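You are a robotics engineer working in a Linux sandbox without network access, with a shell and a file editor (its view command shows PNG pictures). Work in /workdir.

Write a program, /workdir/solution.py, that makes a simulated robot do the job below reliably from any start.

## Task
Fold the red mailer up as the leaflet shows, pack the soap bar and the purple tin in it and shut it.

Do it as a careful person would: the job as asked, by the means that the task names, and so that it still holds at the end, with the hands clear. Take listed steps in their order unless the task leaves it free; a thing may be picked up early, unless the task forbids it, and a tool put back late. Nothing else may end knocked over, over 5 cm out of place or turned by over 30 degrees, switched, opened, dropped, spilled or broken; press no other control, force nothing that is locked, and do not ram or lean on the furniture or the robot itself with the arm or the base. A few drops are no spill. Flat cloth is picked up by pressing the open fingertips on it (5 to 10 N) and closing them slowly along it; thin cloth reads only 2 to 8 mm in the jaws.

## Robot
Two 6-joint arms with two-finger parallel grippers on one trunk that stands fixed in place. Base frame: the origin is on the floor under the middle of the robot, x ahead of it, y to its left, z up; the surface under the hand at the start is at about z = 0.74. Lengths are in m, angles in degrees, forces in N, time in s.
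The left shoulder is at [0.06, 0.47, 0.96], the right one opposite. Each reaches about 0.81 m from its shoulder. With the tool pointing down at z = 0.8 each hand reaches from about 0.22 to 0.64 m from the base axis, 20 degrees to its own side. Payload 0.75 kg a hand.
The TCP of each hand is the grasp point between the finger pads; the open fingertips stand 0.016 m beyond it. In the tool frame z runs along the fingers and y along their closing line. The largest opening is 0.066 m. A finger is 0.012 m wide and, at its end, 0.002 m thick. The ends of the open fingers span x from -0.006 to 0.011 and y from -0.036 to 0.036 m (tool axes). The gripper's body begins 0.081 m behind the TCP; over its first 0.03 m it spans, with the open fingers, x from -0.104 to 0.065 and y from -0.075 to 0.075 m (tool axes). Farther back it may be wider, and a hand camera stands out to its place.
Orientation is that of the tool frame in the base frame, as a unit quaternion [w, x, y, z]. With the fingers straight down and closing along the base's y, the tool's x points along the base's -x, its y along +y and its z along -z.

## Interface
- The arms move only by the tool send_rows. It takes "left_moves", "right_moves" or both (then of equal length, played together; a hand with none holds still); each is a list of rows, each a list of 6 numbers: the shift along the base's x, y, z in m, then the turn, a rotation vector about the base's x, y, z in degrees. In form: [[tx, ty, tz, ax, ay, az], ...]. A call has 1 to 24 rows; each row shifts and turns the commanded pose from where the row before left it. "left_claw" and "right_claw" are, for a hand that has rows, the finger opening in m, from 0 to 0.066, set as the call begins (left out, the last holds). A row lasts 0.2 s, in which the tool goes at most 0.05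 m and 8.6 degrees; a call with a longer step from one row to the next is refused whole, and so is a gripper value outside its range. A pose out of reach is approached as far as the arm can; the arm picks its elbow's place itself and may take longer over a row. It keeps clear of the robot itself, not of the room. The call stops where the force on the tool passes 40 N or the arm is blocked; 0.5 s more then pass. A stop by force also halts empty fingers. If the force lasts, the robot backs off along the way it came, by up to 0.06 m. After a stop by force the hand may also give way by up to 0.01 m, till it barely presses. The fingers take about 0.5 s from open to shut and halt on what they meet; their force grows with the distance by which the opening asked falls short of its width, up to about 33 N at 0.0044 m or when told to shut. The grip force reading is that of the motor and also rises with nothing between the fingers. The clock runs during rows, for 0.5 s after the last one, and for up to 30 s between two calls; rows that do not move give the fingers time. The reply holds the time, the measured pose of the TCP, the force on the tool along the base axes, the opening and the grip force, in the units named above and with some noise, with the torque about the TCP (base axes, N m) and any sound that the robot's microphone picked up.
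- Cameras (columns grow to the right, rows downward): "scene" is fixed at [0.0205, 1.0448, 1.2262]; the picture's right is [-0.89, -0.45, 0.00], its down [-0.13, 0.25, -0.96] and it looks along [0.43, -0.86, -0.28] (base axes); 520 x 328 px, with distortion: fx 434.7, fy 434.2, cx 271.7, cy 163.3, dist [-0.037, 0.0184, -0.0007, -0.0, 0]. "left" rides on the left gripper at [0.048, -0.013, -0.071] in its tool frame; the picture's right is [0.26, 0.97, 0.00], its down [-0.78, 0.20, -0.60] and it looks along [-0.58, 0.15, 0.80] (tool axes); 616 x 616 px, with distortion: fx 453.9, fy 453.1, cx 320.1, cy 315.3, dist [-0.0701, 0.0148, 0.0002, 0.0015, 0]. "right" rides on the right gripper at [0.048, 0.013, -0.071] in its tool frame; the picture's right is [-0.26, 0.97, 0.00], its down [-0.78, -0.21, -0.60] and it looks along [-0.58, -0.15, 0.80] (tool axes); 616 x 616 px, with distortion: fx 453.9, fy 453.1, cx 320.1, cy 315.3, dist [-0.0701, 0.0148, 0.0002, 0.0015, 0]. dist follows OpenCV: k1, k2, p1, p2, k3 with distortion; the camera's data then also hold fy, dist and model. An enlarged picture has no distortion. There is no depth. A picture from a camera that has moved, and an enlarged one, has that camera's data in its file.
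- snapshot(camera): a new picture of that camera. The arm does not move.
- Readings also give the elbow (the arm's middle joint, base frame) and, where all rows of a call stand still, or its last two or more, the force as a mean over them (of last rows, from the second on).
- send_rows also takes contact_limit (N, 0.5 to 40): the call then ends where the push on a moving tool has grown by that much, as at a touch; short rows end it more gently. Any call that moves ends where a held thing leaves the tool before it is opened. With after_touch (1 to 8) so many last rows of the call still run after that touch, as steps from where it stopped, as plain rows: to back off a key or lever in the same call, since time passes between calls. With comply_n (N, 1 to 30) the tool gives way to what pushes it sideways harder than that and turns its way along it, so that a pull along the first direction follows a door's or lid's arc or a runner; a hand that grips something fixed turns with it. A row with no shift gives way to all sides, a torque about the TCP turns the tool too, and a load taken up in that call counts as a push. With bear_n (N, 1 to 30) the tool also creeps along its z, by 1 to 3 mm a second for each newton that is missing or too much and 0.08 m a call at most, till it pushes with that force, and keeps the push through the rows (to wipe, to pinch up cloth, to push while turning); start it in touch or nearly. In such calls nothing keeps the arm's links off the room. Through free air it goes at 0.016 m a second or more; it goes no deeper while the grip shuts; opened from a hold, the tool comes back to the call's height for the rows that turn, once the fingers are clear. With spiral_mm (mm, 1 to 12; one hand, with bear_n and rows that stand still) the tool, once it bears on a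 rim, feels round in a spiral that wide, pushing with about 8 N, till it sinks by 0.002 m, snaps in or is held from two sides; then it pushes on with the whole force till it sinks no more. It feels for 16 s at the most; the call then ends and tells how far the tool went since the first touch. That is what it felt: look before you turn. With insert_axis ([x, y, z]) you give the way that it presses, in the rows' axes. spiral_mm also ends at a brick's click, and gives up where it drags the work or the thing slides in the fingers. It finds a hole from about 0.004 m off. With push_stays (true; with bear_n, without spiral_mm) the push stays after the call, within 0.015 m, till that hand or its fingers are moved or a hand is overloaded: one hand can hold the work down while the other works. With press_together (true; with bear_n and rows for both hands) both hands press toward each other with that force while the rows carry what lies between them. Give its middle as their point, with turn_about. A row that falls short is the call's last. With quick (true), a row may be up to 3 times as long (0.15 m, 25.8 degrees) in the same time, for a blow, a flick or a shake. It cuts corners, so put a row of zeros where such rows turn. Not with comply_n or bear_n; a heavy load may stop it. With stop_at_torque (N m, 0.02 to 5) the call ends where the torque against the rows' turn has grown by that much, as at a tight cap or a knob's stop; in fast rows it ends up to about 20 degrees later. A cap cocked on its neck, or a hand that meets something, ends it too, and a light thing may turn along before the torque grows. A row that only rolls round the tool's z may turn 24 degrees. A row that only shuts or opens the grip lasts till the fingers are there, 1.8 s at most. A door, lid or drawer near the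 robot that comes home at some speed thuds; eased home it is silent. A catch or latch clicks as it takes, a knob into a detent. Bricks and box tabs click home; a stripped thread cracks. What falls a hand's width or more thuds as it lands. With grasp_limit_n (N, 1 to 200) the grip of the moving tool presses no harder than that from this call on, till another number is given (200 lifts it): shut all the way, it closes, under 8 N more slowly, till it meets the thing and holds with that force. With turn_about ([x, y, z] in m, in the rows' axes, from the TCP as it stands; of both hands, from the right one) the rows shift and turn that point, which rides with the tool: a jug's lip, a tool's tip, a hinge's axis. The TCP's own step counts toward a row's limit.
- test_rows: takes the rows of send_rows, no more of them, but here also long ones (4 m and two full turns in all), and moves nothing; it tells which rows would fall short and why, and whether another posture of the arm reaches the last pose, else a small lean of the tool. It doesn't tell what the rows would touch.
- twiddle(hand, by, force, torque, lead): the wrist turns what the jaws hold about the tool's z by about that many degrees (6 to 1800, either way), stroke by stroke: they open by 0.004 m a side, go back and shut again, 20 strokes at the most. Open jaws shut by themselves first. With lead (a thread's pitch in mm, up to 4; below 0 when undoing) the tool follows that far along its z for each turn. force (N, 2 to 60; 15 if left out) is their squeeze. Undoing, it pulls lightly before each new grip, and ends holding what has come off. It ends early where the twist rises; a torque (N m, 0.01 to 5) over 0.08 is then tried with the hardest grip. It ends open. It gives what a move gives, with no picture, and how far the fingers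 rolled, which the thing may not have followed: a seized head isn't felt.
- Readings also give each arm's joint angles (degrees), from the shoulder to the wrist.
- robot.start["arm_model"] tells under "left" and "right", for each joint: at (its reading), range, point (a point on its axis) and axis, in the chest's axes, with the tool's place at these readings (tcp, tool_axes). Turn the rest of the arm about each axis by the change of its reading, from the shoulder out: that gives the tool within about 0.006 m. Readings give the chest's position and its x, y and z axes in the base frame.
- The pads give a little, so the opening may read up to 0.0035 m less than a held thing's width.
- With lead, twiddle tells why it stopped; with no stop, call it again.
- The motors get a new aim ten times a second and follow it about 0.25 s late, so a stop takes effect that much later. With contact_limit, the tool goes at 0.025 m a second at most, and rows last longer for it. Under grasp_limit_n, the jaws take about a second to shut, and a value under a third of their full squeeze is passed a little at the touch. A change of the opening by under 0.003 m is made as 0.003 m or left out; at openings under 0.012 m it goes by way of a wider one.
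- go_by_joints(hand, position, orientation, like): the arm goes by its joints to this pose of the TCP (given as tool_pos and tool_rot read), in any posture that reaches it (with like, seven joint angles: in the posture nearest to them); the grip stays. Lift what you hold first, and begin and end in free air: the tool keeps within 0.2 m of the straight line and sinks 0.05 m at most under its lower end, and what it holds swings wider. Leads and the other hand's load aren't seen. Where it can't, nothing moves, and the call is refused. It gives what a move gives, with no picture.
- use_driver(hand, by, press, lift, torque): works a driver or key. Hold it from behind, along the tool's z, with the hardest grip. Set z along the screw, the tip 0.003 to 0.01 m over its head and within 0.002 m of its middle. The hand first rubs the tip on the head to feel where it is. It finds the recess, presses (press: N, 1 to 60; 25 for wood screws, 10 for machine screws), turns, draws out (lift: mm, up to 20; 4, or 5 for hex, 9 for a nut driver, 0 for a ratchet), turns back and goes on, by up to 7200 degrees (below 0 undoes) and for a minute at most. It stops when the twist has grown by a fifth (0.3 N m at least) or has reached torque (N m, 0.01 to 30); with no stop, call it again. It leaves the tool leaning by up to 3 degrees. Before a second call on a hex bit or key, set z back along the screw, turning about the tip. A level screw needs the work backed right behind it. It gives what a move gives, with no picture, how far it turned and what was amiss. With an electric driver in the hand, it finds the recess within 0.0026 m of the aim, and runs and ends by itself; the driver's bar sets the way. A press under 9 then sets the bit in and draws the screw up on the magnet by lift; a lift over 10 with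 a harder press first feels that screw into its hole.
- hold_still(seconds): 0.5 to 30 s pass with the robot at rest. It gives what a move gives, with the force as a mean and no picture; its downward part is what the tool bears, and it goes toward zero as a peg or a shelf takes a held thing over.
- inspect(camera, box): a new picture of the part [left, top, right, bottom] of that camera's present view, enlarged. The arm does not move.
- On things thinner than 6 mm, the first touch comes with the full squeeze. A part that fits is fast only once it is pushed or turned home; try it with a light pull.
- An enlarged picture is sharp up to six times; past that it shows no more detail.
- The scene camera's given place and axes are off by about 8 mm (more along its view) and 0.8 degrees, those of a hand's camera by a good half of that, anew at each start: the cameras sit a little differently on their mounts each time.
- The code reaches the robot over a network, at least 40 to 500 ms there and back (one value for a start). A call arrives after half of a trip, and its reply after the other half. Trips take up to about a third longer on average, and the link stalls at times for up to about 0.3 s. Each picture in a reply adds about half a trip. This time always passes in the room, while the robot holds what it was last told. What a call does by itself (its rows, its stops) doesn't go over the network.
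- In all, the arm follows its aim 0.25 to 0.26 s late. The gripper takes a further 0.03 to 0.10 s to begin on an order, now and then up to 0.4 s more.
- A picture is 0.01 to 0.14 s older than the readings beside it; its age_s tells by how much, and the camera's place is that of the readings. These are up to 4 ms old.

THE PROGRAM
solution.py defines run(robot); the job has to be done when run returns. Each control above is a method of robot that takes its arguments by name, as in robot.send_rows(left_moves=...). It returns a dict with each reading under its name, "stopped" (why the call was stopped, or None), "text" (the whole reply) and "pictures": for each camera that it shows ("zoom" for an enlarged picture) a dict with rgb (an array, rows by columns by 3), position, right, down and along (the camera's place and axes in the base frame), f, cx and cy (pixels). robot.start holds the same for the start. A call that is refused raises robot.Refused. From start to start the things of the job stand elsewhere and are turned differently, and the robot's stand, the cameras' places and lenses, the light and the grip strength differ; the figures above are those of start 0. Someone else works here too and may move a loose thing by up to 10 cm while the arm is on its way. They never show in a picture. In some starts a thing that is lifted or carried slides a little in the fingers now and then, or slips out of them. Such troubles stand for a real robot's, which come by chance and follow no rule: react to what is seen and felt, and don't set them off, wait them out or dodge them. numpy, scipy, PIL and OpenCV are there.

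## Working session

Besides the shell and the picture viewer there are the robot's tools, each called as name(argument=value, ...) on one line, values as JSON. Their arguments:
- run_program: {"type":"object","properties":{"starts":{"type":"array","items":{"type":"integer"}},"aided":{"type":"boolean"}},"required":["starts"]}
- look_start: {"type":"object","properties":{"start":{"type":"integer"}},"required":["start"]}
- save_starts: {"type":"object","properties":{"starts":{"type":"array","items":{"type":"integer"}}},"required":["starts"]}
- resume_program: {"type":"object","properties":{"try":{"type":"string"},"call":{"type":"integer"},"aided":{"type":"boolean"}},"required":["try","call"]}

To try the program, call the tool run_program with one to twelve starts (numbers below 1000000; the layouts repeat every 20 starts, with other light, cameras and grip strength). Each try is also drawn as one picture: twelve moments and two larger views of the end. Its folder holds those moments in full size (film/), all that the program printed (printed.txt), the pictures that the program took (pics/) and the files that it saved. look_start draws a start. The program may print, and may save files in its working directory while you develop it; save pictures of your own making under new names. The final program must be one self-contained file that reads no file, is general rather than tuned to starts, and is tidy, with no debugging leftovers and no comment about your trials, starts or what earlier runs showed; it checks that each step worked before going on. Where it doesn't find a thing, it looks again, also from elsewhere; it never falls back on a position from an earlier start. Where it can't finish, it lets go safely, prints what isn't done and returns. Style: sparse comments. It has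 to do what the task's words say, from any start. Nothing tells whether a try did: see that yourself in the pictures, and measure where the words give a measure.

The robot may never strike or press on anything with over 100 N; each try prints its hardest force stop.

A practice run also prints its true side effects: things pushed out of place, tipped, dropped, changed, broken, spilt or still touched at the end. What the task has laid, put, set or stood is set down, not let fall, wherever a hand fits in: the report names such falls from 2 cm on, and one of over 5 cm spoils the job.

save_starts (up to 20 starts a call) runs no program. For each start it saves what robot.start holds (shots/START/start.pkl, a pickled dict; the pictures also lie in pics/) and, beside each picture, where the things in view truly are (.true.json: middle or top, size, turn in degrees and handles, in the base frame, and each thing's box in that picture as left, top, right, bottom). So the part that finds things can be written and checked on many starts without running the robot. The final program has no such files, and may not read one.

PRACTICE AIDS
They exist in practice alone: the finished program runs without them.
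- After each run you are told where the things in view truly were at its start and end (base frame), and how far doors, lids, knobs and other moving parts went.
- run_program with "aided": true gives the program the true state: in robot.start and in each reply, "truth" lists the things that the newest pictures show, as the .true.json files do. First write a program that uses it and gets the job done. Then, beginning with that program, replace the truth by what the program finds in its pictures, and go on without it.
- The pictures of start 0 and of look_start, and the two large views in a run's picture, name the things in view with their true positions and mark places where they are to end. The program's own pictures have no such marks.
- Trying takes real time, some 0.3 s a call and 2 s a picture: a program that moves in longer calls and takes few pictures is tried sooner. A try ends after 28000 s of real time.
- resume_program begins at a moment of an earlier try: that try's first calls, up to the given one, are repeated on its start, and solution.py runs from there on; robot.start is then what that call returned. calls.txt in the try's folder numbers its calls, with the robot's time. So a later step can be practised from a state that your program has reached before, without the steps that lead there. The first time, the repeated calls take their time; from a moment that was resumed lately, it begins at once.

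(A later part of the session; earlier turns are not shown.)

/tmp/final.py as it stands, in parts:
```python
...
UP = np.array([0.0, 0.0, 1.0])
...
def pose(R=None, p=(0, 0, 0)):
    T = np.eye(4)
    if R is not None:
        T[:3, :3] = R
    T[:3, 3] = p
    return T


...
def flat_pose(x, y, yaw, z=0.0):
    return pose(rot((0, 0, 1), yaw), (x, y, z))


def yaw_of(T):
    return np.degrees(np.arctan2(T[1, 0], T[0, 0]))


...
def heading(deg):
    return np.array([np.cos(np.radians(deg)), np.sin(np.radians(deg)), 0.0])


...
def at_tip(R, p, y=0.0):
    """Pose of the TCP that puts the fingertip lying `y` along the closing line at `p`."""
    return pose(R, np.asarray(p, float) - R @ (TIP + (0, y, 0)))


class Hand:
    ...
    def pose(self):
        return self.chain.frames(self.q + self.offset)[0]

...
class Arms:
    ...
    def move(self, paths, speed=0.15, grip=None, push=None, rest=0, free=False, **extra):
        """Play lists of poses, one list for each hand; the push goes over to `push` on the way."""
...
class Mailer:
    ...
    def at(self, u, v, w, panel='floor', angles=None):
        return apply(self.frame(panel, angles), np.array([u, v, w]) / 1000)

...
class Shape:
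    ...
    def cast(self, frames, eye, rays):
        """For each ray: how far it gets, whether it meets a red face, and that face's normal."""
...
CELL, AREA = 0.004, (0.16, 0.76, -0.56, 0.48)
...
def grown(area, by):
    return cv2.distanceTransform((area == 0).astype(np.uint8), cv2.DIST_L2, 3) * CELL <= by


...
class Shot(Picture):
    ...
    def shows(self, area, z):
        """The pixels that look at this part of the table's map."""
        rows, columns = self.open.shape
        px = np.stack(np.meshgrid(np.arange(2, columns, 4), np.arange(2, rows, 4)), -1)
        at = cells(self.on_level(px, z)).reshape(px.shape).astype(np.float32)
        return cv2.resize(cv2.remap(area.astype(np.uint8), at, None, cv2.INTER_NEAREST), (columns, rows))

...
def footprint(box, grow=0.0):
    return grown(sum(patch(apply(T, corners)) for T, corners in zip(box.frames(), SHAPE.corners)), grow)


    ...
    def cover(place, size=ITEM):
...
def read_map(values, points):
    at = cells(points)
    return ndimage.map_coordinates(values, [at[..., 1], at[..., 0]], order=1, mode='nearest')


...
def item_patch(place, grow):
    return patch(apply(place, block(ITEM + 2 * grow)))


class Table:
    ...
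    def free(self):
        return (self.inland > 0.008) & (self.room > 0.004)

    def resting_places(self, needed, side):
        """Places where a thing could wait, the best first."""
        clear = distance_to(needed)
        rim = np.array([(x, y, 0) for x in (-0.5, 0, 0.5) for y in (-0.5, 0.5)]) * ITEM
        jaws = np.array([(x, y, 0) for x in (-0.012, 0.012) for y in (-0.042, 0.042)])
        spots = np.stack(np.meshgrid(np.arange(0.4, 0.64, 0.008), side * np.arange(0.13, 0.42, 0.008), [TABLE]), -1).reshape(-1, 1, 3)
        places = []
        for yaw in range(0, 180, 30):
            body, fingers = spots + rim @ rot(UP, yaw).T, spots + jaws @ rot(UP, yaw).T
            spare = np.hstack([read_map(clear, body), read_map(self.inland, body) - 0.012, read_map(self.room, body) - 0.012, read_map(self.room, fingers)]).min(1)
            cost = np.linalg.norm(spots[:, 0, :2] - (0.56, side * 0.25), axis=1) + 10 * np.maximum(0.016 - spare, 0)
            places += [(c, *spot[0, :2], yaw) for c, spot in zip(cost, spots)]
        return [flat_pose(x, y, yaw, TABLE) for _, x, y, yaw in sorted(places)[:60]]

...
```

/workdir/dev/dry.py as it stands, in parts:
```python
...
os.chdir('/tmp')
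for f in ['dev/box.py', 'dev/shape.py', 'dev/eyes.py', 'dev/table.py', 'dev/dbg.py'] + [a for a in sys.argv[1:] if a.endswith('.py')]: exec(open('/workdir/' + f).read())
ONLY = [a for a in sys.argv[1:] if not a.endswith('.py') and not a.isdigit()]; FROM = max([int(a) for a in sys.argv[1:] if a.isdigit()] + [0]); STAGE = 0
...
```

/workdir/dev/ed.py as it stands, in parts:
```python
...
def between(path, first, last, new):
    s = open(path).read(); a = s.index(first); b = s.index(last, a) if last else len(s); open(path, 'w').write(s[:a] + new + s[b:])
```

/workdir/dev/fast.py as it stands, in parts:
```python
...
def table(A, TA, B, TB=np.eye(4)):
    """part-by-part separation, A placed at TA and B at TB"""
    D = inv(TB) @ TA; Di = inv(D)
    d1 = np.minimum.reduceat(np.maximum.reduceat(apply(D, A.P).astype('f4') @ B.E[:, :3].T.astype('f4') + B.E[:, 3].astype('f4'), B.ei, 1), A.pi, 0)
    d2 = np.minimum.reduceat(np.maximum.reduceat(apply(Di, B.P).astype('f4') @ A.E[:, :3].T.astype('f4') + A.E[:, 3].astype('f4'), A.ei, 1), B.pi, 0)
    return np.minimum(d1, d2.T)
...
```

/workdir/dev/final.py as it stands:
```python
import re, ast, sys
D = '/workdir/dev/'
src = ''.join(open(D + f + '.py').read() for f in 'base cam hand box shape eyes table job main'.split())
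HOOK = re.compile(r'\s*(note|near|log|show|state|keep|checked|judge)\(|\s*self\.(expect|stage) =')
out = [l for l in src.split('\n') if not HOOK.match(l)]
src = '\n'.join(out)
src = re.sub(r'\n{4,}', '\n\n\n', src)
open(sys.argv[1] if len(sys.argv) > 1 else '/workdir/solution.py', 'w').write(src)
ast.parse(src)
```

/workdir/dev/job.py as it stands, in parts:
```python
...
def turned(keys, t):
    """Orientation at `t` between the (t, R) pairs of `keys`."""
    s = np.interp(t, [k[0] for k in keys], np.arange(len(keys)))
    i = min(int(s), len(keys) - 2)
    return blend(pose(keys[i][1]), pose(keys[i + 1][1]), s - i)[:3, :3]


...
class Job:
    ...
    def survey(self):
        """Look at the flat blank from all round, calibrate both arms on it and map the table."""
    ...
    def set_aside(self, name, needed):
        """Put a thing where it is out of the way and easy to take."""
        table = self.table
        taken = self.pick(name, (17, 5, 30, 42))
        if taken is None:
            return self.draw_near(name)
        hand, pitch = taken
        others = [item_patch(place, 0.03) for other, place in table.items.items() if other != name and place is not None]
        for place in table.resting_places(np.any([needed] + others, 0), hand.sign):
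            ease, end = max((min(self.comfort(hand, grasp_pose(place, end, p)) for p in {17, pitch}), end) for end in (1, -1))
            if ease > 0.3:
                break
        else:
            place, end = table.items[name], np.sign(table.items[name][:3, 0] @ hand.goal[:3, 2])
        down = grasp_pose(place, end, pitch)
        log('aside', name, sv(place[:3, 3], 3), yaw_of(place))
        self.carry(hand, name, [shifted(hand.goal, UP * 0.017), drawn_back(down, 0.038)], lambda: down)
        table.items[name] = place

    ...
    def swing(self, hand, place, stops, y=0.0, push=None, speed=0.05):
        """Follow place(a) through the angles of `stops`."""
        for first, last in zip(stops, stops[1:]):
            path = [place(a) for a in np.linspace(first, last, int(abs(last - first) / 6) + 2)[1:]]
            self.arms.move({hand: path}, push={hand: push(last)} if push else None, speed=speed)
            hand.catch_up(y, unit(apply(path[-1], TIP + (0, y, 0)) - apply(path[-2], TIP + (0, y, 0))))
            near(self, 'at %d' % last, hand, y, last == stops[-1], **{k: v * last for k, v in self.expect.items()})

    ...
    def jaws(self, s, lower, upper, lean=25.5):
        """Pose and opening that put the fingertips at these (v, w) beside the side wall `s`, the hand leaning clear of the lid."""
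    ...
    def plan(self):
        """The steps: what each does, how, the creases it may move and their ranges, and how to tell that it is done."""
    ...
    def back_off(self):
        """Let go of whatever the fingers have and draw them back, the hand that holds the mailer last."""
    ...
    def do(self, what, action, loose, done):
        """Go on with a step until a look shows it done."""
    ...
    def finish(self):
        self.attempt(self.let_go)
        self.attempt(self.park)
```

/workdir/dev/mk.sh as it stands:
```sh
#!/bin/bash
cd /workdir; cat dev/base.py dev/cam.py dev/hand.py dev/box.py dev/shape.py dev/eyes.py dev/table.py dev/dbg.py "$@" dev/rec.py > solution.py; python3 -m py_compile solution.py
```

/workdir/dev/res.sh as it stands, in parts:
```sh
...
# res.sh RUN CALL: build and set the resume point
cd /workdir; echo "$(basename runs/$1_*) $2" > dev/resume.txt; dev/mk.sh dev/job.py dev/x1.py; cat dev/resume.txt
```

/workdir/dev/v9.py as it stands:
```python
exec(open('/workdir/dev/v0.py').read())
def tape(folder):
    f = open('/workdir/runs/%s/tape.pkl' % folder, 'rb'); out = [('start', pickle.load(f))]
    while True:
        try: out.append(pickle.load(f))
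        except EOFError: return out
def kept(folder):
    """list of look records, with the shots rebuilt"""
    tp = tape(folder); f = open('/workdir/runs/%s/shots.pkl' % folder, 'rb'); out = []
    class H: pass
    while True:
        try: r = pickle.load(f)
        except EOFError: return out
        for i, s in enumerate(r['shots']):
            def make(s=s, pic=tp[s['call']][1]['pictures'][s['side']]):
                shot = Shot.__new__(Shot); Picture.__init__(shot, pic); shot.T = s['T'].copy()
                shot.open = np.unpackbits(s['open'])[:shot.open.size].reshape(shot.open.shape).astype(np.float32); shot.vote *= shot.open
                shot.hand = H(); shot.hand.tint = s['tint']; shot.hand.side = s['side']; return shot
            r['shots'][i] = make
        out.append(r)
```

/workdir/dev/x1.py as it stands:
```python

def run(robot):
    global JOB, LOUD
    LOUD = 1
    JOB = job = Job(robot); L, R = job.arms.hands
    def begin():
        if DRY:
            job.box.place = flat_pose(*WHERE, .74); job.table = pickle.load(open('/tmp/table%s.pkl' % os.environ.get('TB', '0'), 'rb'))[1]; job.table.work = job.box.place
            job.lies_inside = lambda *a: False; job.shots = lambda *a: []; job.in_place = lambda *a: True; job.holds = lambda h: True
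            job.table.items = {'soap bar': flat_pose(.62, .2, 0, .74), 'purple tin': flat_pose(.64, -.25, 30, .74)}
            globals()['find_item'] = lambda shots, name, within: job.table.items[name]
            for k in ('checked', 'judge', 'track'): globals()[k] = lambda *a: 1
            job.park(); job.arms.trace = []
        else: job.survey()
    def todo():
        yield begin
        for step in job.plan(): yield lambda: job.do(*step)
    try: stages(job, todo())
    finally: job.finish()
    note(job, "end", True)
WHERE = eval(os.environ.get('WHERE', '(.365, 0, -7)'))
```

```bash
cd /workdir && awk 'length>140 {print NR": "$0}' /tmp/final.py
```

```text
570:         depth, red, facing = (a.reshape(3, len(ids), *a.shape[1:]) for a in S.cast(frames, eye, np.vstack([ray + k * nudge for k in (-1, 1, 3)])))
721:         give = {name: 8 if name in loose else 3 for name, angle in box.angle.items() if name in loose or abs(angle) > 3 and name not in box.locked}
758:     for outline in cv2.findContours(cv2.morphologyEx(whole, cv2.MORPH_OPEN, np.ones((3, 3))), cv2.RETR_EXTERNAL, cv2.CHAIN_APPROX_SIMPLE)[0]:
787:         return {'table': (blue > -0.065) & (np.abs(green) < 0.05) & (light > 120) & smooth & ~white & ~gleam, 'dark': (light <= 120) & ~self.is_red,
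859:     return sum(shot.plan(m[colour], z) for shot, m in zip(shots, masks)) / np.maximum(sum(shot.plan(~m['dark'], z) for shot, m in zip(shots, masks)), 0.5)
868:         votes.append(np.where(own, shot.shows(grown(within, 0.008), z + 0.012), np.where(masks['table'] | shot.is_red, -1, -0.1)) * shot.open)
877:                 inside = cv2.fillConvexPoly(np.zeros((high - low)[::-1], np.uint8), np.round((px - low) * 16).astype(np.int32), 1, shift=4) > 0
891:         place = max((np.array([AREA[0] + column * CELL, AREA[2] + row * CELL, yaw]) for yaw in range(0, 180, 15)), key=lambda p: cover(p)[0])
920:     return (cv2.distanceTransform((~area).astype(np.uint8), cv2.DIST_L2, 5) - cv2.distanceTransform(area.astype(np.uint8), cv2.DIST_L2, 5)) * CELL
975:             return [pose(None, first + (last - first) * t + swerve * np.sin(np.pi * t)) @ flat_pose(0, 0, yaw_of(box.place) + turn * t) @ pose(None, -middle)
980:             short = np.r_[0.02 - read_map(self.room, points), PLATFORM + 0.015 - points[:, 0], (-0.008 - read_map(self.inland, points)) * (points[:, 0] > 0.28)]
1002:             spare = np.hstack([read_map(clear, body), read_map(self.inland, body) - 0.012, read_map(self.room, body) - 0.012, read_map(self.room, fingers)]).min(1)
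1011:         return min(np.maximum(read_map(self.room, points), height - 0.03).min(), np.maximum(read_map(self.room, foot), 0.63 - foot[:, 0]).min())
1049:          + [(side + wall, u, s * v) for side, s in (('left', 1), ('right', -1)) for wall, v in ((' outer', 120), (' inner', 180)) for u in (-25, 0, 25)])
1277:         taken = np.any([~table.free(), footprint(self.box, 0.01)] + [item_patch(p, 0.01) for other, p in table.items.items() if other != name and p is not None], 0)
1283:         tools = [aim(leaning(toward, tilt), heading(look)) for toward in (-90, -45, 0, 45, 90) for tilt in (12, 32) for look in (-90, 0, 90, 180)]
1327:             worst = np.max([stretch - 0.53, 0.3 - tracks[..., 0], tracks[..., 0] - 0.48, 0.025 - read_map(self.table.inland, tracks), 0 * stretch], (0, 1))
1562:         self.swing(hand, place, [now - 8] + [a for a in (75, 100, 118, 130, 136, 142) if a > now], 0, lambda a: box.frame('back', {'back': a})[:3, 2] * a / 45)
1652:             return at_tip(turned(keys, a), box.at(-10, s * 163, -1, side + 'inner', {side + 'outer': a, side + 'top': 4, side + 'inner': 29}), y)
1677:             arms.move({hand: goal}, grip={hand: opening}, push={hand: way * np.interp(t, (0, 1, 1.5, 3, 4, 5), (1, 3, 6, 6, 3, 0)) * (np.abs(UP) if t > 2.7 else 1)}, speed=0.05)
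1688:                 arms.move({hand: self.jaws(s, (90, 14 - again), (90 - max(width, 10), 14 - again), lean)[0]}, grip={hand: width / 1000}, rest=2)
1895:         yield 'stand the back wall', (self.stand_back,), {'back': (60, 96), 'right wing': (-20, 36)}, lambda: a['back'] > 81 and a['right wing'] < 12
```

```bash
cd /workdir && cp -r dev bak/dev060 && python3 - <<'E'
import sys; sys.path.insert(0,'dev'); from ed import *
p='dev/shape.py'
sub(p,"""        depth, red, facing = (a.reshape(3, len(ids), *a.shape[1:]) for a in S.cast(frames, eye, np.vstack([ray + k * nudge for k in (-1, 1, 3)])))
""","""        hits = S.cast(frames, eye, np.vstack([ray + k * nudge for k in (-1, 1, 3)]))
        depth, red, facing = (a.reshape(3, len(ids), *a.shape[1:]) for a in hits)
""")
sub(p,"for name, angle in box.angle.items() if name in loose or abs(angle) > 3 and name not in box.locked}","for name, angle in box.angle.items()\n                if name in loose or abs(angle) > 3 and name not in box.locked}")
p='dev/eyes.py'
sub(p,"""    for outline in cv2.findContours(cv2.morphologyEx(whole, cv2.MORPH_OPEN, np.ones((3, 3))), cv2.RETR_EXTERNAL, cv2.CHAIN_APPROX_SIMPLE)[0]:
""","""    blobs = cv2.morphologyEx(whole, cv2.MORPH_OPEN, np.ones((3, 3)))
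    for outline in cv2.findContours(blobs, cv2.RETR_EXTERNAL, cv2.CHAIN_APPROX_SIMPLE)[0]:
""")
sub(p,"""& ~gleam, 'dark': (light <= 120) & ~self.is_red,
                'soap bar': cream | gleam, 'purple tin'""","""& ~gleam,
                'dark': (light <= 120) & ~self.is_red,
                'soap bar': cream | gleam,
                'purple tin'""")
sub(p,"""    return sum(shot.plan(m[colour], z) for shot, m in zip(shots, masks)) / np.maximum(sum(shot.plan(~m['dark'], z) for shot, m in zip(shots, masks)), 0.5)
""","""    views = sum(shot.plan(~m['dark'], z) for shot, m in zip(shots, masks))
    return sum(shot.plan(m[colour], z) for shot, m in zip(shots, masks)) / np.maximum(views, 0.5)
""")
sub(p,"""        votes.append(np.where(own, shot.shows(grown(within, 0.008), z + 0.012), np.where(masks['table'] | shot.is_red, -1, -0.1)) * shot.open)
""","""        against = np.where(masks['table'] | shot.is_red, -1, -0.1)
        votes.append(np.where(own, shot.shows(grown(within, 0.008), z + 0.012), against) * shot.open)
""")
sub(p,"""                inside = cv2.fillConvexPoly(np.zeros((high - low)[::-1], np.uint8), np.round((px - low) * 16).astype(np.int32), 1, shift=4) > 0
""","""                outline = np.round((px - low) * 16).astype(np.int32)
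                inside = cv2.fillConvexPoly(np.zeros((high - low)[::-1], np.uint8), outline, 1, shift=4) > 0
""")
sub(p,"""        place = max((np.array([AREA[0] + column * CELL, AREA[2] + row * CELL, yaw]) for yaw in range(0, 180, 15)), key=lambda p: cover(p)[0])
""","""        x, y = AREA[0] + column * CELL, AREA[2] + row * CELL
        place = max((np.array([x, y, yaw]) for yaw in range(0, 180, 15)), key=lambda p: cover(p)[0])
""")
p='dev/table.py'
sub(p,"""    return (cv2.distanceTransform((~area).astype(np.uint8), cv2.DIST_L2, 5) - cv2.distanceTransform(area.astype(np.uint8), cv2.DIST_L2, 5)) * CELL
""","""    outside, inside = (cv2.distanceTransform(part.astype(np.uint8), cv2.DIST_L2, 5) for part in (~area, area))
    return (outside - inside) * CELL
""")
sub(p,"""swerve * np.sin(np.pi * t)) @ flat_pose(0, 0, yaw_of(box.place) + turn * t) @ pose(None, -middle)
                    for t""","""swerve * np.sin(np.pi * t))
                    @ flat_pose(0, 0, yaw_of(box.place) + turn * t) @ pose(None, -middle) for t""")
sub(p,"PLATFORM + 0.015 - points[:, 0], (-0.008","PLATFORM + 0.015 - points[:, 0],\n                          (-0.008")
sub(p,"read_map(self.inland, body) - 0.012, read_map(self.room, body)","read_map(self.inland, body) - 0.012,\n                               read_map(self.room, body)")
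sub(p,"height - 0.03).min(), np.maximum","height - 0.03).min(),\n                   np.maximum")
p='dev/job.py'
sub(p,"for side, s in (('left', 1), ('right', -1)) for wall, v in","for side, s in (('left', 1), ('right', -1))\n            for wall, v in")
sub(p,"""        taken = np.any([~table.free(), footprint(self.box, 0.01)] + [item_patch(p, 0.01) for other, p in table.items.items() if other != name and p is not None], 0)
""","""        taken = np.any([~table.free(), footprint(self.box, 0.01)] + table.others(name, 0.01), 0)
""")
sub(p,"""        others = [item_patch(place, 0.03) for other, place in table.items.items() if other != name and place is not None]
        for place in table.resting_places(np.any([needed] + others, 0), hand.sign):""","""        for place in table.resting_places(np.any([needed] + table.others(name, 0.03), 0), hand.sign):""")
sub('dev/table.py',"    def resting_places(","""    def others(self, name, grow):
        return [item_patch(place, grow) for other, place in self.items.items() if other != name and place is not None]

    def resting_places(""")
sub(p,"heading(look)) for toward in (-90, -45, 0, 45, 90) for tilt","heading(look))\n                 for toward in (-90, -45, 0, 45, 90) for tilt")
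sub(p,"tracks[..., 0] - 0.48, 0.025 - read_map","tracks[..., 0] - 0.48,\n                            0.025 - read_map")
sub(p,"""        self.swing(hand, place, [now - 8] + [a for a in (75, 100, 118, 130, 136, 142) if a > now], 0, lambda""","""        stops = [now - 8] + [a for a in (75, 100, 118, 130, 136, 142) if a > now]
        self.swing(hand, place, stops, 0, lambda""")
sub(p,"""            return at_tip(turned(keys, a), box.at(-10, s * 163, -1, side + 'inner', {side + 'outer': a, side + 'top': 4, side + 'inner': 29}), y)
""","""            angles = {side + 'outer': a, side + 'top': 4, side + 'inner': 29}
            return at_tip(turned(keys, a), box.at(-10, s * 163, -1, side + 'inner', angles), y)
""")
sub(p,"""            arms.move({hand: goal}, grip={hand: opening}, push={hand: way * np.interp(t, (0, 1, 1.5, 3, 4, 5), (1, 3, 6, 6, 3, 0)) * (np.abs(UP) if t > 2.7 else 1)}, speed=0.05)
""","""            push = way * np.interp(t, (0, 1, 1.5, 3, 4, 5), (1, 3, 6, 6, 3, 0)) * (UP if t > 2.7 else 1)
            arms.move({hand: goal}, grip={hand: opening}, push={hand: push}, speed=0.05)
""")
sub(p,"""                arms.move({hand: self.jaws(s, (90, 14 - again), (90 - max(width, 10), 14 - again), lean)[0]}, grip={hand: width / 1000}, rest=2)
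""","""                pinch = self.jaws(s, (90, 14 - again), (90 - max(width, 10), 14 - again), lean)[0]
                arms.move({hand: pinch}, grip={hand: width / 1000}, rest=2)
""")
sub(p,"""        yield 'stand the back wall', (self.stand_back,), {'back': (60, 96), 'right wing': (-20, 36)}, lambda: a['back'] > 81 and a['right wing'] < 12
""","""        yield ('stand the back wall', (self.stand_back,), {'back': (60, 96), 'right wing': (-20, 36)},
               lambda: a['back'] > 81 and a['right wing'] < 12)
""")
between('dev/base.py',"import re","SIDES =",'''"""Fold the red mailer, pack the soap bar and the purple tin in it and shut it.

The arms are first calibrated on the flat blank. A hinged model of the mailer is then fitted to the hand cameras'
pictures after every step, and a step is repeated until the pictures show it done.
"""
import re

import cv2
import numpy as np
from scipy import ndimage
from scipy.spatial.transform import Rotation as Rot

''')
open('dev/main.py','w').write('''

def run(robot):
    job = Job(robot)
    steps = list(job.plan())
    try:
        job.survey()
        while steps:
            job.do(*steps[0])
            steps.pop(0)
    except Exception as trouble:
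        print('Stopped: %s. Not done: %s.' % (trouble, ', '.join(step[0] for step in steps)))
        job.back_off()
    job.finish()
''')
E
python3 dev/final.py /tmp/final.py; python3 dev/unused.py /tmp/final.py; awk 'length>140 {print NR": "$0}' /tmp/final.py; TB=0 python3 dev/dry.py dev/job.py dev/x1.py 2>&1 | grep -E 'MISS|lim|Error|Traceback|TROUBLE' | cut -c1-200 | head; python3 /tmp/f2.py 2>&1 | tail -3
```

```text
undefined set()
unused defs set()
unused attrs set()
unused globals set()
long lines 0 140
    raise self._value
NameError: name 'spot_item' is not defined
```

```bash
cd /workdir && sed -i 's/P=spot_item(\[m() for m in r\[.shots.\]\],name,tb.free(),box)/P=find_item([without_mailer(m(),box) for m in r["shots"]],name,tb.free())/' /tmp/f2.py && python3 /tmp/f2.py 2>&1 | tail -4; python3 dev/final.py && python3 -m py_compile solution.py && cp solution.py bak/final061.py
```

```text
136 none 64 ok 70
('057_start25', 725, 'soap bar') 229 (0.455 -0.167) (0.387 0.052)
('057_start49', 862, 'soap bar') 14 (0.343 0.023) (0.355 0.015)
```

run_program(starts=[100,101,103,106,111,114,116,119,117,109,102,112], aided=false)

```text
start 100: the program ran to its end; ended at 1314 s after 755 calls; force stops 0; side effects: none; picture: runs/061_start100/film.png
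truly, at the start (base frame, m): red mailer middle [0.385, -0.067, 0.741], turned -121.0 degrees; soap bar middle [0.564, 0.173, 0.749], turned 92.0 degrees; red mailer inside top [0.388, -0.069, 0.743], turned -121.0 degrees; purple tin middle [0.601, -0.362, 0.749], turned 20.0 degrees; frosted glass tube middle [0.32, -0.69, 0.799], turned -90.0 degrees; red mailer left front ear middle [0.373, 0.067, 0.741], turned to -0.0 degrees (shut 90.0, open 0.0); red mailer front wall middle [0.316, -0.025, 0.741], turned to 0.0 degrees (shut 90.0, open 0.0); red mailer left outer wall middle [0.446, 0.032, 0.741], turned to -0.0 degrees (shut 90.0, open 0.0); red mailer left wall top middle [0.462, 0.058, 0.741], turned to 0.0 degrees (shut 90.0, open 0.0); bulb block middle [0.32, -0.76, 0.751], turned -90.0 degrees; red mailer left inner wall middle [0.478, 0.084, 0.741], turned to 0.0 degrees (shut 90.0, open 0.0); salt peak middle [0.32, -0.604, 0.768], turned -90.0 degrees; red mailer left back ear middle [0.51, -0.016, 0.741], turned to 0.0 degrees (shut 90.0, open 0.0); brass heat plate middle [0.32, -0.91, 0.744], turned -90.0 degrees; red switch middle [0.485, -0.785, 0.773], turned to -12.0 degrees (shut -12.0, open 12.0); red mailer right front ear middle [0.26, -0.118, 0.741], turned to -0.0 degrees (shut 90.0, open 0.0)
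truly, at the end (base frame, m): red mailer middle [0.36, -0.005, 0.741], turned -102.0 degrees; red mailer right wall top middle [0.342, -0.088, 0.797], turned to 82.5 degrees (shut 90.0, open 0.0); red mailer left wall top middle [0.378, 0.079, 0.797], turned to 80.5 degrees (shut 90.0, open 0.0); red mailer right outer wall middle [0.341, -0.091, 0.769], turned to 89.5 degrees (shut 90.0, open 0.0); red mailer right inner wall middle [0.342, -0.084, 0.77], turned to 96.7 degrees (shut 90.0, open 0.0); red mailer right lid wing middle [0.344, -0.078, 0.774], turned to 95.3 degrees (shut 90.0, open 0.0); red mailer left outer wall middle [0.379, 0.082, 0.769], turned to 89.6 degrees (shut 90.0, open 0.0); red mailer left inner wall middle [0.378, 0.075, 0.771], turned to 98.7 degrees (shut 90.0, open 0.0); red mailer left lid wing middle [0.377, 0.07, 0.774], turned to 92.2 degrees (shut 90.0, open 0.0); red mailer lid middle [0.361, -0.005, 0.794], turned to 91.5 degrees (shut 90.0, open 0.0); orange salt slab middle [0.33, -0.484, 0.753], turned -94.0 degrees; red mailer back wall middle [0.412, -0.016, 0.769], turned to 91.1 degrees (shut 90.0, open 0.0); red mailer front wall middle [0.307, 0.007, 0.769], turned to 89.4 degrees (shut 90.0, open 0.0); red mailer tuck flap middle [0.31, 0.006, 0.768], turned to 88.1 degrees (shut 90.0, open 0.0); pink salt slab middle [0.42, -0.486, 0.753], turned -94.0 degrees; red salt slab middle [0.515, -0.486, 0.753], turned -86.0 degrees
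truly, parts that move: red mailer left front ear turns from 90 (shut) to 0 (open) degrees: -0 at the start, -16.2 to 161.5 on the way, 89.5 at the end; red mailer front wall turns from 90 (shut) to 0 (open) degrees: 0 at the start, 0 to 142.2 on the way, 89.4 at the end; red mailer left outer wall turns from 90 (shut) to 0 (open) degrees: -0 at the start, -0.1 to 91.6 on the way, 89.6 at the end; red mailer left wall top turns from 90 (shut) to 0 (open) degrees: 0 at the start, -0.1 to 95.5 on the way, 80.5 at the end; red mailer left inner wall turns from 90 (shut) to 0 (open) degrees: 0 at the start, 0 to 105.2 on the way, 98.7 at the end; red mailer left back ear turns from 90 (shut) to 0 (open) degrees: 0 at the start, -34.6 to 154.7 on the way, 89.9 at the end; red switch turns from -12 (shut) to 12 (open) degrees: -12 at the start, -12 to -12 on the way, -12 at the end; red mailer right front ear turns from 90 (shut) to 0 (open) degrees: -0 at the start, -16.2 to 159.6 on the way, 89.5 at the end

start 101: the program ran to its end; ended at 1766 s after 1116 calls; force stops 0; side effects: none; picture: runs/061_start101/film.png
truly, at the start (base frame, m): red mailer middle [0.363, 0.002, 0.741], turned -97.0 degrees; red mailer inside top [0.367, 0.001, 0.743], turned -97.0 degrees; purple tin middle [0.62, -0.215, 0.749], turned 115.0 degrees; frosted glass tube middle [0.32, -0.59, 0.799], turned -90.0 degrees; bulb block middle [0.32, -0.66, 0.751], turned -90.0 degrees; brass heat plate middle [0.32, -0.81, 0.744], turned -90.0 degrees; red switch middle [0.485, -0.685, 0.773], turned to -12.0 degrees (shut -12.0, open 12.0); wooden lamp foot middle [0.485, -0.615, 0.767], turned -90.0 degrees; salt peak middle [0.32, -0.504, 0.768], turned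 -90.0 degrees; orange salt slab middle [0.33, -0.384, 0.753], turned -94.0 degrees
truly, at the end (base frame, m): red mailer middle [0.363, 0.001, 0.741], turned -98.0 degrees; soap bar middle [0.372, 0.022, 0.752], turned -7.0 degrees; red mailer inside top [0.367, 0.001, 0.743], turned -98.0 degrees; purple tin middle [0.624, -0.223, 0.761], turned 101.0 degrees; red mailer right lid wing middle [0.403, -0.102, 0.85], turned to 2.9 degrees (shut 90.0, open 0.0); red mailer left lid wing middle [0.43, 0.09, 0.85], turned to 0.1 degrees (shut 90.0, open 0.0); red mailer left wall top middle [0.375, 0.086, 0.797], turned to 81.1 degrees (shut 90.0, open 0.0); red mailer right wall top middle [0.352, -0.083, 0.797], turned to 81.1 degrees (shut 90.0, open 0.0); orange salt slab middle [0.33, -0.384, 0.753], turned -94.0 degrees; red mailer left front ear middle [0.344, 0.09, 0.768], turned to 89.5 degrees (shut 90.0, open 0.0); red mailer right outer wall middle [0.352, -0.086, 0.769], turned to 89.5 degrees (shut 90.0, open 0.0); red mailer left outer wall middle [0.375, 0.089, 0.769], turned to 89.6 degrees (shut 90.0, open 0.0); red mailer left inner wall middle [0.374, 0.082, 0.771], turned to 98.0 degrees (shut 90.0, open 0.0); red mailer right inner wall middle [0.353, -0.079, 0.771], turned to 98.1 degrees (shut 90.0, open 0.0); red mailer right back ear middle [0.382, -0.087, 0.768], turned to 89.5 degrees (shut 90.0, open 0.0); pink salt slab middle [0.42, -0.386, 0.753], turned -94.0 degrees
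truly, parts that move: red switch turns from -12 (shut) to 12 (open) degrees: -12 at the start, -12 to -12 on the way, -12 at the end; red mailer right inner wall turns from 90 (shut) to 0 (open) degrees: 0 at the start, 0 to 101 on the way, 98.1 at the end; red mailer left inner wall turns from 90 (shut) to 0 (open) degrees: 0 at the start, 0 to 103.2 on the way, 98 at the end; red mailer right wall top turns from 90 (shut) to 0 (open) degrees: 0 at the start, 0 to 98.2 on the way, 81.1 at the end; red mailer left front ear turns from 90 (shut) to 0 (open) degrees: -0 at the start, -23.5 to 159.4 on the way, 89.5 at the end; red mailer right outer wall turns from 90 (shut) to 0 (open) degrees: -0 at the start, -0.3 to 90.6 on the way, 89.5 at the end; red mailer left outer wall turns from 90 (shut) to 0 (open) degrees: -0 at the start, -0.1 to 90.6 on the way, 89.6 at the end; red mailer right front ear turns from 90 (shut) to 0 (open) degrees: -0 at the start, -23.5 to 159.3 on the way, 89.5 at the end
Stopped: could not pack the purple tin. Not done: pack the purple tin, crease the tuck flap, crease the right wing, fold the right wing, crease the left wing, fold the left wing, fold the tuck flap, shut the lid.

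start 103: the program ran to its end; ended at 1554 s after 768 calls; force stops 0; side effects: none; picture: runs/061_start103/film.png
truly, at the start (base frame, m): red mailer middle [0.376, 0.051, 0.741], turned -110.0 degrees; soap bar middle [0.585, 0.167, 0.749], turned 161.0 degrees; red mailer inside top [0.379, 0.049, 0.743], turned -110.0 degrees; purple tin middle [0.526, -0.19, 0.749], turned -16.0 degrees; red switch middle [0.485, -0.735, 0.773], turned to -12.0 degrees (shut -12.0, open 12.0); frosted glass tube middle [0.32, -0.64, 0.799], turned -90.0 degrees; wooden lamp foot middle [0.485, -0.665, 0.767], turned -90.0 degrees; salt peak middle [0.32, -0.554, 0.768], turned -90.0 degrees; red mailer left front ear middle [0.337, 0.18, 0.741], turned to -0.0 degrees (shut 90.0, open 0.0); red mailer left wall top middle [0.425, 0.189, 0.741], turned to 0.0 degrees (shut 90.0, open 0.0); red mailer left outer wall middle [0.415, 0.16, 0.741], turned to -0.0 degrees (shut 90.0, open 0.0); red mailer left inner wall middle [0.435, 0.218, 0.741], turned to 0.0 degrees (shut 90.0, open 0.0); red mailer front wall middle [0.299, 0.078, 0.741], turned to 0.0 degrees (shut 90.0, open 0.0); red mailer left back ear middle [0.488, 0.126, 0.741], turned to 0.0 degrees (shut 90.0, open 0.0); red mailer back wall middle [0.452, 0.023, 0.741], turned to -0.0 degrees (shut 90.0, open 0.0); red mailer left lid wing middle [0.561, 0.087, 0.741], turned to 0.0 degrees (shut 90.0, open 0.0)
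truly, at the end (base frame, m): red mailer middle [0.366, -0.009, 0.741], turned -101.0 degrees; red mailer right wall top middle [0.349, -0.093, 0.797], turned to 81.2 degrees (shut 90.0, open 0.0); red mailer right outer wall middle [0.348, -0.096, 0.769], turned to 89.6 degrees (shut 90.0, open 0.0); red mailer right inner wall middle [0.35, -0.089, 0.771], turned to 97.9 degrees (shut 90.0, open 0.0); red mailer right lid wing middle [0.351, -0.084, 0.774], turned to 92.3 degrees (shut 90.0, open 0.0); red mailer left wall top middle [0.383, 0.074, 0.797], turned to 80.2 degrees (shut 90.0, open 0.0); red mailer left outer wall middle [0.383, 0.078, 0.769], turned to 89.6 degrees (shut 90.0, open 0.0); red mailer left inner wall middle [0.382, 0.071, 0.771], turned to 98.9 degrees (shut 90.0, open 0.0); red mailer left lid wing middle [0.382, 0.066, 0.774], turned to 90.4 degrees (shut 90.0, open 0.0); orange salt slab middle [0.33, -0.434, 0.753], turned -94.0 degrees; pink salt slab middle [0.42, -0.436, 0.753], turned -94.0 degrees; red mailer lid middle [0.366, -0.009, 0.794], turned to 91.5 degrees (shut 90.0, open 0.0); red mailer back wall middle [0.418, -0.02, 0.769], turned to 91.1 degrees (shut 90.0, open 0.0); red mailer tuck flap middle [0.316, 0.001, 0.768], turned to 88.1 degrees (shut 90.0, open 0.0); red mailer front wall middle [0.313, 0.002, 0.769], turned to 89.4 degrees (shut 90.0, open 0.0); red salt slab middle [0.515, -0.436, 0.753], turned -86.0 degrees
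truly, parts that move: red switch turns from -12 (shut) to 12 (open) degrees: -12 at the start, -12 to -12 on the way, -12 at the end; red mailer left front ear turns from 90 (shut) to 0 (open) degrees: -0 at the start, -23.6 to 166.3 on the way, 89.5 at the end; red mailer left wall top turns from 90 (shut) to 0 (open) degrees: 0 at the start, -0.1 to 97.6 on the way, 80.2 at the end; red mailer left outer wall turns from 90 (shut) to 0 (open) degrees: -0 at the start, -0.1 to 91.3 on the way, 89.6 at the end; red mailer left inner wall turns from 90 (shut) to 0 (open) degrees: 0 at the start, 0 to 102.2 on the way, 98.9 at the end; red mailer front wall turns from 90 (shut) to 0 (open) degrees: 0 at the start, 0 to 144.7 on the way, 89.4 at the end; red mailer left back ear turns from 90 (shut) to 0 (open) degrees: 0 at the start, -44 to 155.4 on the way, 89.5 at the end; red mailer back wall turns from 90 (shut) to 0 (open) degrees: -0 at the start, -0 to 152.1 on the way, 91.1 at the end

start 106: the program ran to its end; ended at 1431 s after 791 calls; force stops 0; side effects: none; picture: runs/061_start106/film.png
truly, at the start (base frame, m): red mailer middle [0.398, 0.102, 0.741], turned -117.0 degrees; soap bar middle [0.57, 0.239, 0.749], turned 109.0 degrees; red mailer inside top [0.402, 0.1, 0.743], turned -117.0 degrees; purple tin middle [0.5, -0.25, 0.749], turned -28.0 degrees; red mailer right inner wall middle [0.318, -0.056, 0.741], turned to 0.0 degrees (shut 90.0, open 0.0); red mailer right wall top middle [0.332, -0.029, 0.741], turned to 0.0 degrees (shut 90.0, open 0.0); red mailer left inner wall middle [0.479, 0.26, 0.741], turned to 0.0 degrees (shut 90.0, open 0.0); red mailer right outer wall middle [0.346, -0.001, 0.741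], turned to -0.0 degrees (shut 90.0, open 0.0); red mailer left wall top middle [0.465, 0.233, 0.741], turned to 0.0 degrees (shut 90.0, open 0.0); red mailer left front ear middle [0.376, 0.235, 0.741], turned to -0.0 degrees (shut 90.0, open 0.0); red mailer right back ear middle [0.42, -0.031, 0.741], turned to 0.0 degrees (shut 90.0, open 0.0); red mailer left outer wall middle [0.451, 0.205, 0.741], turned to -0.0 degrees (shut 90.0, open 0.0); red mailer right front ear middle [0.278, 0.042, 0.741], turned to -0.0 degrees (shut 90.0, open 0.0); red mailer left back ear middle [0.519, 0.162, 0.741], turned to 0.0 degrees (shut 90.0, open 0.0); red mailer right lid wing middle [0.499, -0.058, 0.741], turned to 0.0 degrees (shut 90.0, open 0.0); red mailer back wall middle [0.471, 0.065, 0.741], turned to -0.0 degrees (shut 90.0, open 0.0)
truly, at the end (base frame, m): red mailer middle [0.358, -0.018, 0.741], turned -104.0 degrees; red mailer right wall top middle [0.337, -0.101, 0.797], turned to 80.7 degrees (shut 90.0, open 0.0); red mailer right outer wall middle [0.336, -0.104, 0.769], turned to 89.6 degrees (shut 90.0, open 0.0); red mailer left wall top middle [0.378, 0.065, 0.797], turned to 81.4 degrees (shut 90.0, open 0.0); red mailer right inner wall middle [0.338, -0.097, 0.771], turned to 98.5 degrees (shut 90.0, open 0.0); red mailer right lid wing middle [0.339, -0.092, 0.774], turned to 92.4 degrees (shut 90.0, open 0.0); red mailer left outer wall middle [0.379, 0.068, 0.769], turned to 89.6 degrees (shut 90.0, open 0.0); red mailer left inner wall middle [0.377, 0.061, 0.771], turned to 97.8 degrees (shut 90.0, open 0.0); red mailer left lid wing middle [0.377, 0.056, 0.774], turned to 91.6 degrees (shut 90.0, open 0.0); orange salt slab middle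 [0.33, -0.434, 0.753], turned -94.0 degrees; pink salt slab middle [0.42, -0.436, 0.753], turned -94.0 degrees; red mailer lid middle [0.358, -0.018, 0.794], turned to 91.5 degrees (shut 90.0, open 0.0); red mailer back wall middle [0.409, -0.031, 0.769], turned to 91.1 degrees (shut 90.0, open 0.0); red mailer front wall middle [0.305, -0.005, 0.769], turned to 89.4 degrees (shut 90.0, open 0.0); red mailer tuck flap middle [0.308, -0.005, 0.768], turned to 88.1 degrees (shut 90.0, open 0.0); red salt slab middle [0.515, -0.436, 0.753], turned -86.0 degrees
truly, parts that move: red mailer right inner wall turns from 90 (shut) to 0 (open) degrees: 0 at the start, 0 to 108.6 on the way, 98.5 at the end; red mailer right wall top turns from 90 (shut) to 0 (open) degrees: 0 at the start, 0 to 98.2 on the way, 80.7 at the end; red mailer left inner wall turns from 90 (shut) to 0 (open) degrees: 0 at the start, 0 to 108.3 on the way, 97.8 at the end; red mailer right outer wall turns from 90 (shut) to 0 (open) degrees: -0 at the start, -0.6 to 90.7 on the way, 89.6 at the end; red mailer left wall top turns from 90 (shut) to 0 (open) degrees: 0 at the start, -0.1 to 98.8 on the way, 81.4 at the end; red mailer left front ear turns from 90 (shut) to 0 (open) degrees: -0 at the start, -27.9 to 163.6 on the way, 89.5 at the end; red mailer right back ear turns from 90 (shut) to 0 (open) degrees: 0 at the start, -30.7 to 154.2 on the way, 89.5 at the end; red mailer left outer wall turns from 90 (shut) to 0 (open) degrees: -0 at the start, -0.2 to 90.7 on the way, 89.6 at the end

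start 111: the program ran to its end; ended at 1254 s after 727 calls; force stops 0; side effects: none; picture: runs/061_start111/film.png
truly, at the start (base frame, m): red mailer middle [0.355, 0.114, 0.741], turned -90.0 degrees; soap bar middle [0.622, 0.231, 0.749], turned -159.0 degrees; red mailer inside top [0.359, 0.114, 0.743], turned -90.0 degrees; purple tin middle [0.519, -0.192, 0.749], turned -75.0 degrees; red mailer left outer wall middle [0.355, 0.23, 0.741], turned to -0.0 degrees (shut 90.0, open 0.0); red mailer left wall top middle [0.355, 0.261, 0.741], turned to 0.0 degrees (shut 90.0, open 0.0); red mailer left back ear middle [0.435, 0.223, 0.741], turned to 0.0 degrees (shut 90.0, open 0.0); red mailer left inner wall middle [0.355, 0.291, 0.741], turned to 0.0 degrees (shut 90.0, open 0.0); red mailer left front ear middle [0.275, 0.223, 0.741], turned to -0.0 degrees (shut 90.0, open 0.0); red mailer back wall middle [0.437, 0.114, 0.741], turned to -0.0 degrees (shut 90.0, open 0.0); red mailer left lid wing middle [0.518, 0.212, 0.741], turned to 0.0 degrees (shut 90.0, open 0.0); red mailer front wall middle [0.274, 0.114, 0.741], turned to 0.0 degrees (shut 90.0, open 0.0); red mailer lid middle [0.517, 0.115, 0.741], turned to -0.0 degrees (shut 90.0, open 0.0); red mailer right back ear middle [0.436, 0.006, 0.741], turned to 0.0 degrees (shut 90.0, open 0.0); red mailer right front ear middle [0.275, 0.006, 0.741], turned to -0.0 degrees (shut 90.0, open 0.0); red mailer right inner wall middle [0.356, -0.063, 0.741], turned to 0.0 degrees (shut 90.0, open 0.0)
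truly, at the end (base frame, m): red mailer middle [0.37, -0.008, 0.741], turned -103.0 degrees; red mailer right wall top middle [0.351, -0.091, 0.797], turned to 81.1 degrees (shut 90.0, open 0.0); orange salt slab middle [0.33, -0.384, 0.753], turned -94.0 degrees; red mailer left wall top middle [0.389, 0.075, 0.797], turned to 79.8 degrees (shut 90.0, open 0.0); red mailer right outer wall middle [0.351, -0.094, 0.769], turned to 89.6 degrees (shut 90.0, open 0.0); red mailer right inner wall middle [0.352, -0.087, 0.771], turned to 98.1 degrees (shut 90.0, open 0.0); red mailer right lid wing middle [0.354, -0.082, 0.774], turned to 92.3 degrees (shut 90.0, open 0.0); pink salt slab middle [0.42, -0.386, 0.753], turned -94.0 degrees; red mailer left outer wall middle [0.39, 0.078, 0.769], turned to 89.6 degrees (shut 90.0, open 0.0); red mailer left inner wall middle [0.389, 0.071, 0.771], turned to 99.3 degrees (shut 90.0, open 0.0); red mailer left lid wing middle [0.388, 0.067, 0.774], turned to 90.6 degrees (shut 90.0, open 0.0); red salt slab middle [0.515, -0.386, 0.753], turned -86.0 degrees; red mailer lid middle [0.371, -0.008, 0.794], turned to 91.5 degrees (shut 90.0, open 0.0); red mailer front wall middle [0.318, 0.004, 0.769], turned to 89.4 degrees (shut 90.0, open 0.0); red mailer tuck flap middle [0.32, 0.003, 0.768], turned to 88.1 degrees (shut 90.0, open 0.0); salt peak middle [0.32, -0.504, 0.768], turned -90.0 degrees
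truly, parts that move: red mailer left outer wall turns from 90 (shut) to 0 (open) degrees: -0 at the start, -0.1 to 91.2 on the way, 89.6 at the end; red mailer left wall top turns from 90 (shut) to 0 (open) degrees: 0 at the start, -0.2 to 97.6 on the way, 79.8 at the end; red mailer left back ear turns from 90 (shut) to 0 (open) degrees: 0 at the start, -27.8 to 151.7 on the way, 89.5 at the end; red mailer left inner wall turns from 90 (shut) to 0 (open) degrees: 0 at the start, 0 to 104.2 on the way, 99.3 at the end; red mailer left front ear turns from 90 (shut) to 0 (open) degrees: -0 at the start, -21.9 to 166.2 on the way, 89.5 at the end; red mailer back wall turns from 90 (shut) to 0 (open) degrees: -0 at the start, -0 to 148.2 on the way, 91.1 at the end; red mailer left lid wing turns from 90 (shut) to 0 (open) degrees: 0 at the start, -0.6 to 153.5 on the way, 90.6 at the end; red mailer front wall turns from 90 (shut) to 0 (open) degrees: 0 at the start, 0 to 144.1 on the way, 89.4 at the end

start 114: the program ran to its end; ended at 1293 s after 749 calls; force stops 2, the hardest at 41 N; side effects: none; picture: runs/061_start114/film.png
truly, at the start (base frame, m): red mailer middle [0.342, 0.035, 0.741], turned -70.0 degrees; soap bar middle [0.499, 0.251, 0.749], turned -148.0 degrees; red mailer inside top [0.346, 0.036, 0.743], turned -70.0 degrees; purple tin middle [0.513, -0.149, 0.749], turned 166.0 degrees; red mailer right front ear middle [0.305, -0.095, 0.741], turned to -0.0 degrees (shut 90.0, open 0.0); red mailer right wall top middle [0.394, -0.103, 0.741], turned to 0.0 degrees (shut 90.0, open 0.0); red mailer right outer wall middle [0.383, -0.074, 0.741], turned to -0.0 degrees (shut 90.0, open 0.0); red mailer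 right inner wall middle [0.404, -0.131, 0.741], turned to 0.0 degrees (shut 90.0, open 0.0); red mailer right back ear middle [0.455, -0.039, 0.741], turned to 0.0 degrees (shut 90.0, open 0.0); red mailer front wall middle [0.266, 0.006, 0.741], turned to 0.0 degrees (shut 90.0, open 0.0); red mailer back wall middle [0.419, 0.063, 0.741], turned to -0.0 degrees (shut 90.0, open 0.0); red mailer left back ear middle [0.38, 0.164, 0.741], turned to 0.0 degrees (shut 90.0, open 0.0); red mailer left lid wing middle [0.46, 0.182, 0.741], turned to -0.0 degrees (shut 90.0, open 0.0); red mailer left inner wall middle [0.28, 0.201, 0.741], turned to 0.0 degrees (shut 90.0, open 0.0); red mailer left wall top middle [0.291, 0.172, 0.741], turned to 0.0 degrees (shut 90.0, open 0.0); red mailer right lid wing middle [0.528, 0.0, 0.741], turned to 0.0 degrees (shut 90.0, open 0.0)
truly, at the end (base frame, m): red mailer middle [0.365, 0.009, 0.741], turned -102.0 degrees; soap bar middle [0.55, 0.26, 0.749], turned 121.0 degrees; red mailer inside top [0.368, 0.008, 0.743], turned -102.0 degrees; purple tin middle [0.632, -0.241, 0.749], turned -179.0 degrees; red mailer right lid wing middle [0.401, -0.098, 0.85], turned to 0.5 degrees (shut 90.0, open 0.0); red mailer left lid wing middle [0.441, 0.092, 0.85], turned to -1.0 degrees (shut 90.0, open 0.0); red mailer right inner wall middle [0.329, -0.165, 0.742], turned to 0.1 degrees (shut 90.0, open 0.0); red mailer left wall top middle [0.382, 0.092, 0.797], turned to 83.2 degrees (shut 90.0, open 0.0); red mailer right wall top middle [0.335, -0.135, 0.742], turned to -0.0 degrees (shut 90.0, open 0.0); orange salt slab middle [0.33, -0.384, 0.753], turned -94.0 degrees; red mailer left front ear middle [0.351, 0.098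, 0.768], turned to 89.5 degrees (shut 90.0, open 0.0); red mailer left outer wall middle [0.382, 0.095, 0.769], turned to 89.5 degrees (shut 90.0, open 0.0); red mailer right back ear middle [0.378, -0.081, 0.768], turned to 89.7 degrees (shut 90.0, open 0.0); pink salt slab middle [0.42, -0.386, 0.753], turned -94.0 degrees; red mailer left inner wall middle [0.381, 0.088, 0.77], turned to 96.0 degrees (shut 90.0, open 0.0); red mailer right outer wall middle [0.341, -0.105, 0.742], turned to 0.3 degrees (shut 90.0, open 0.0)
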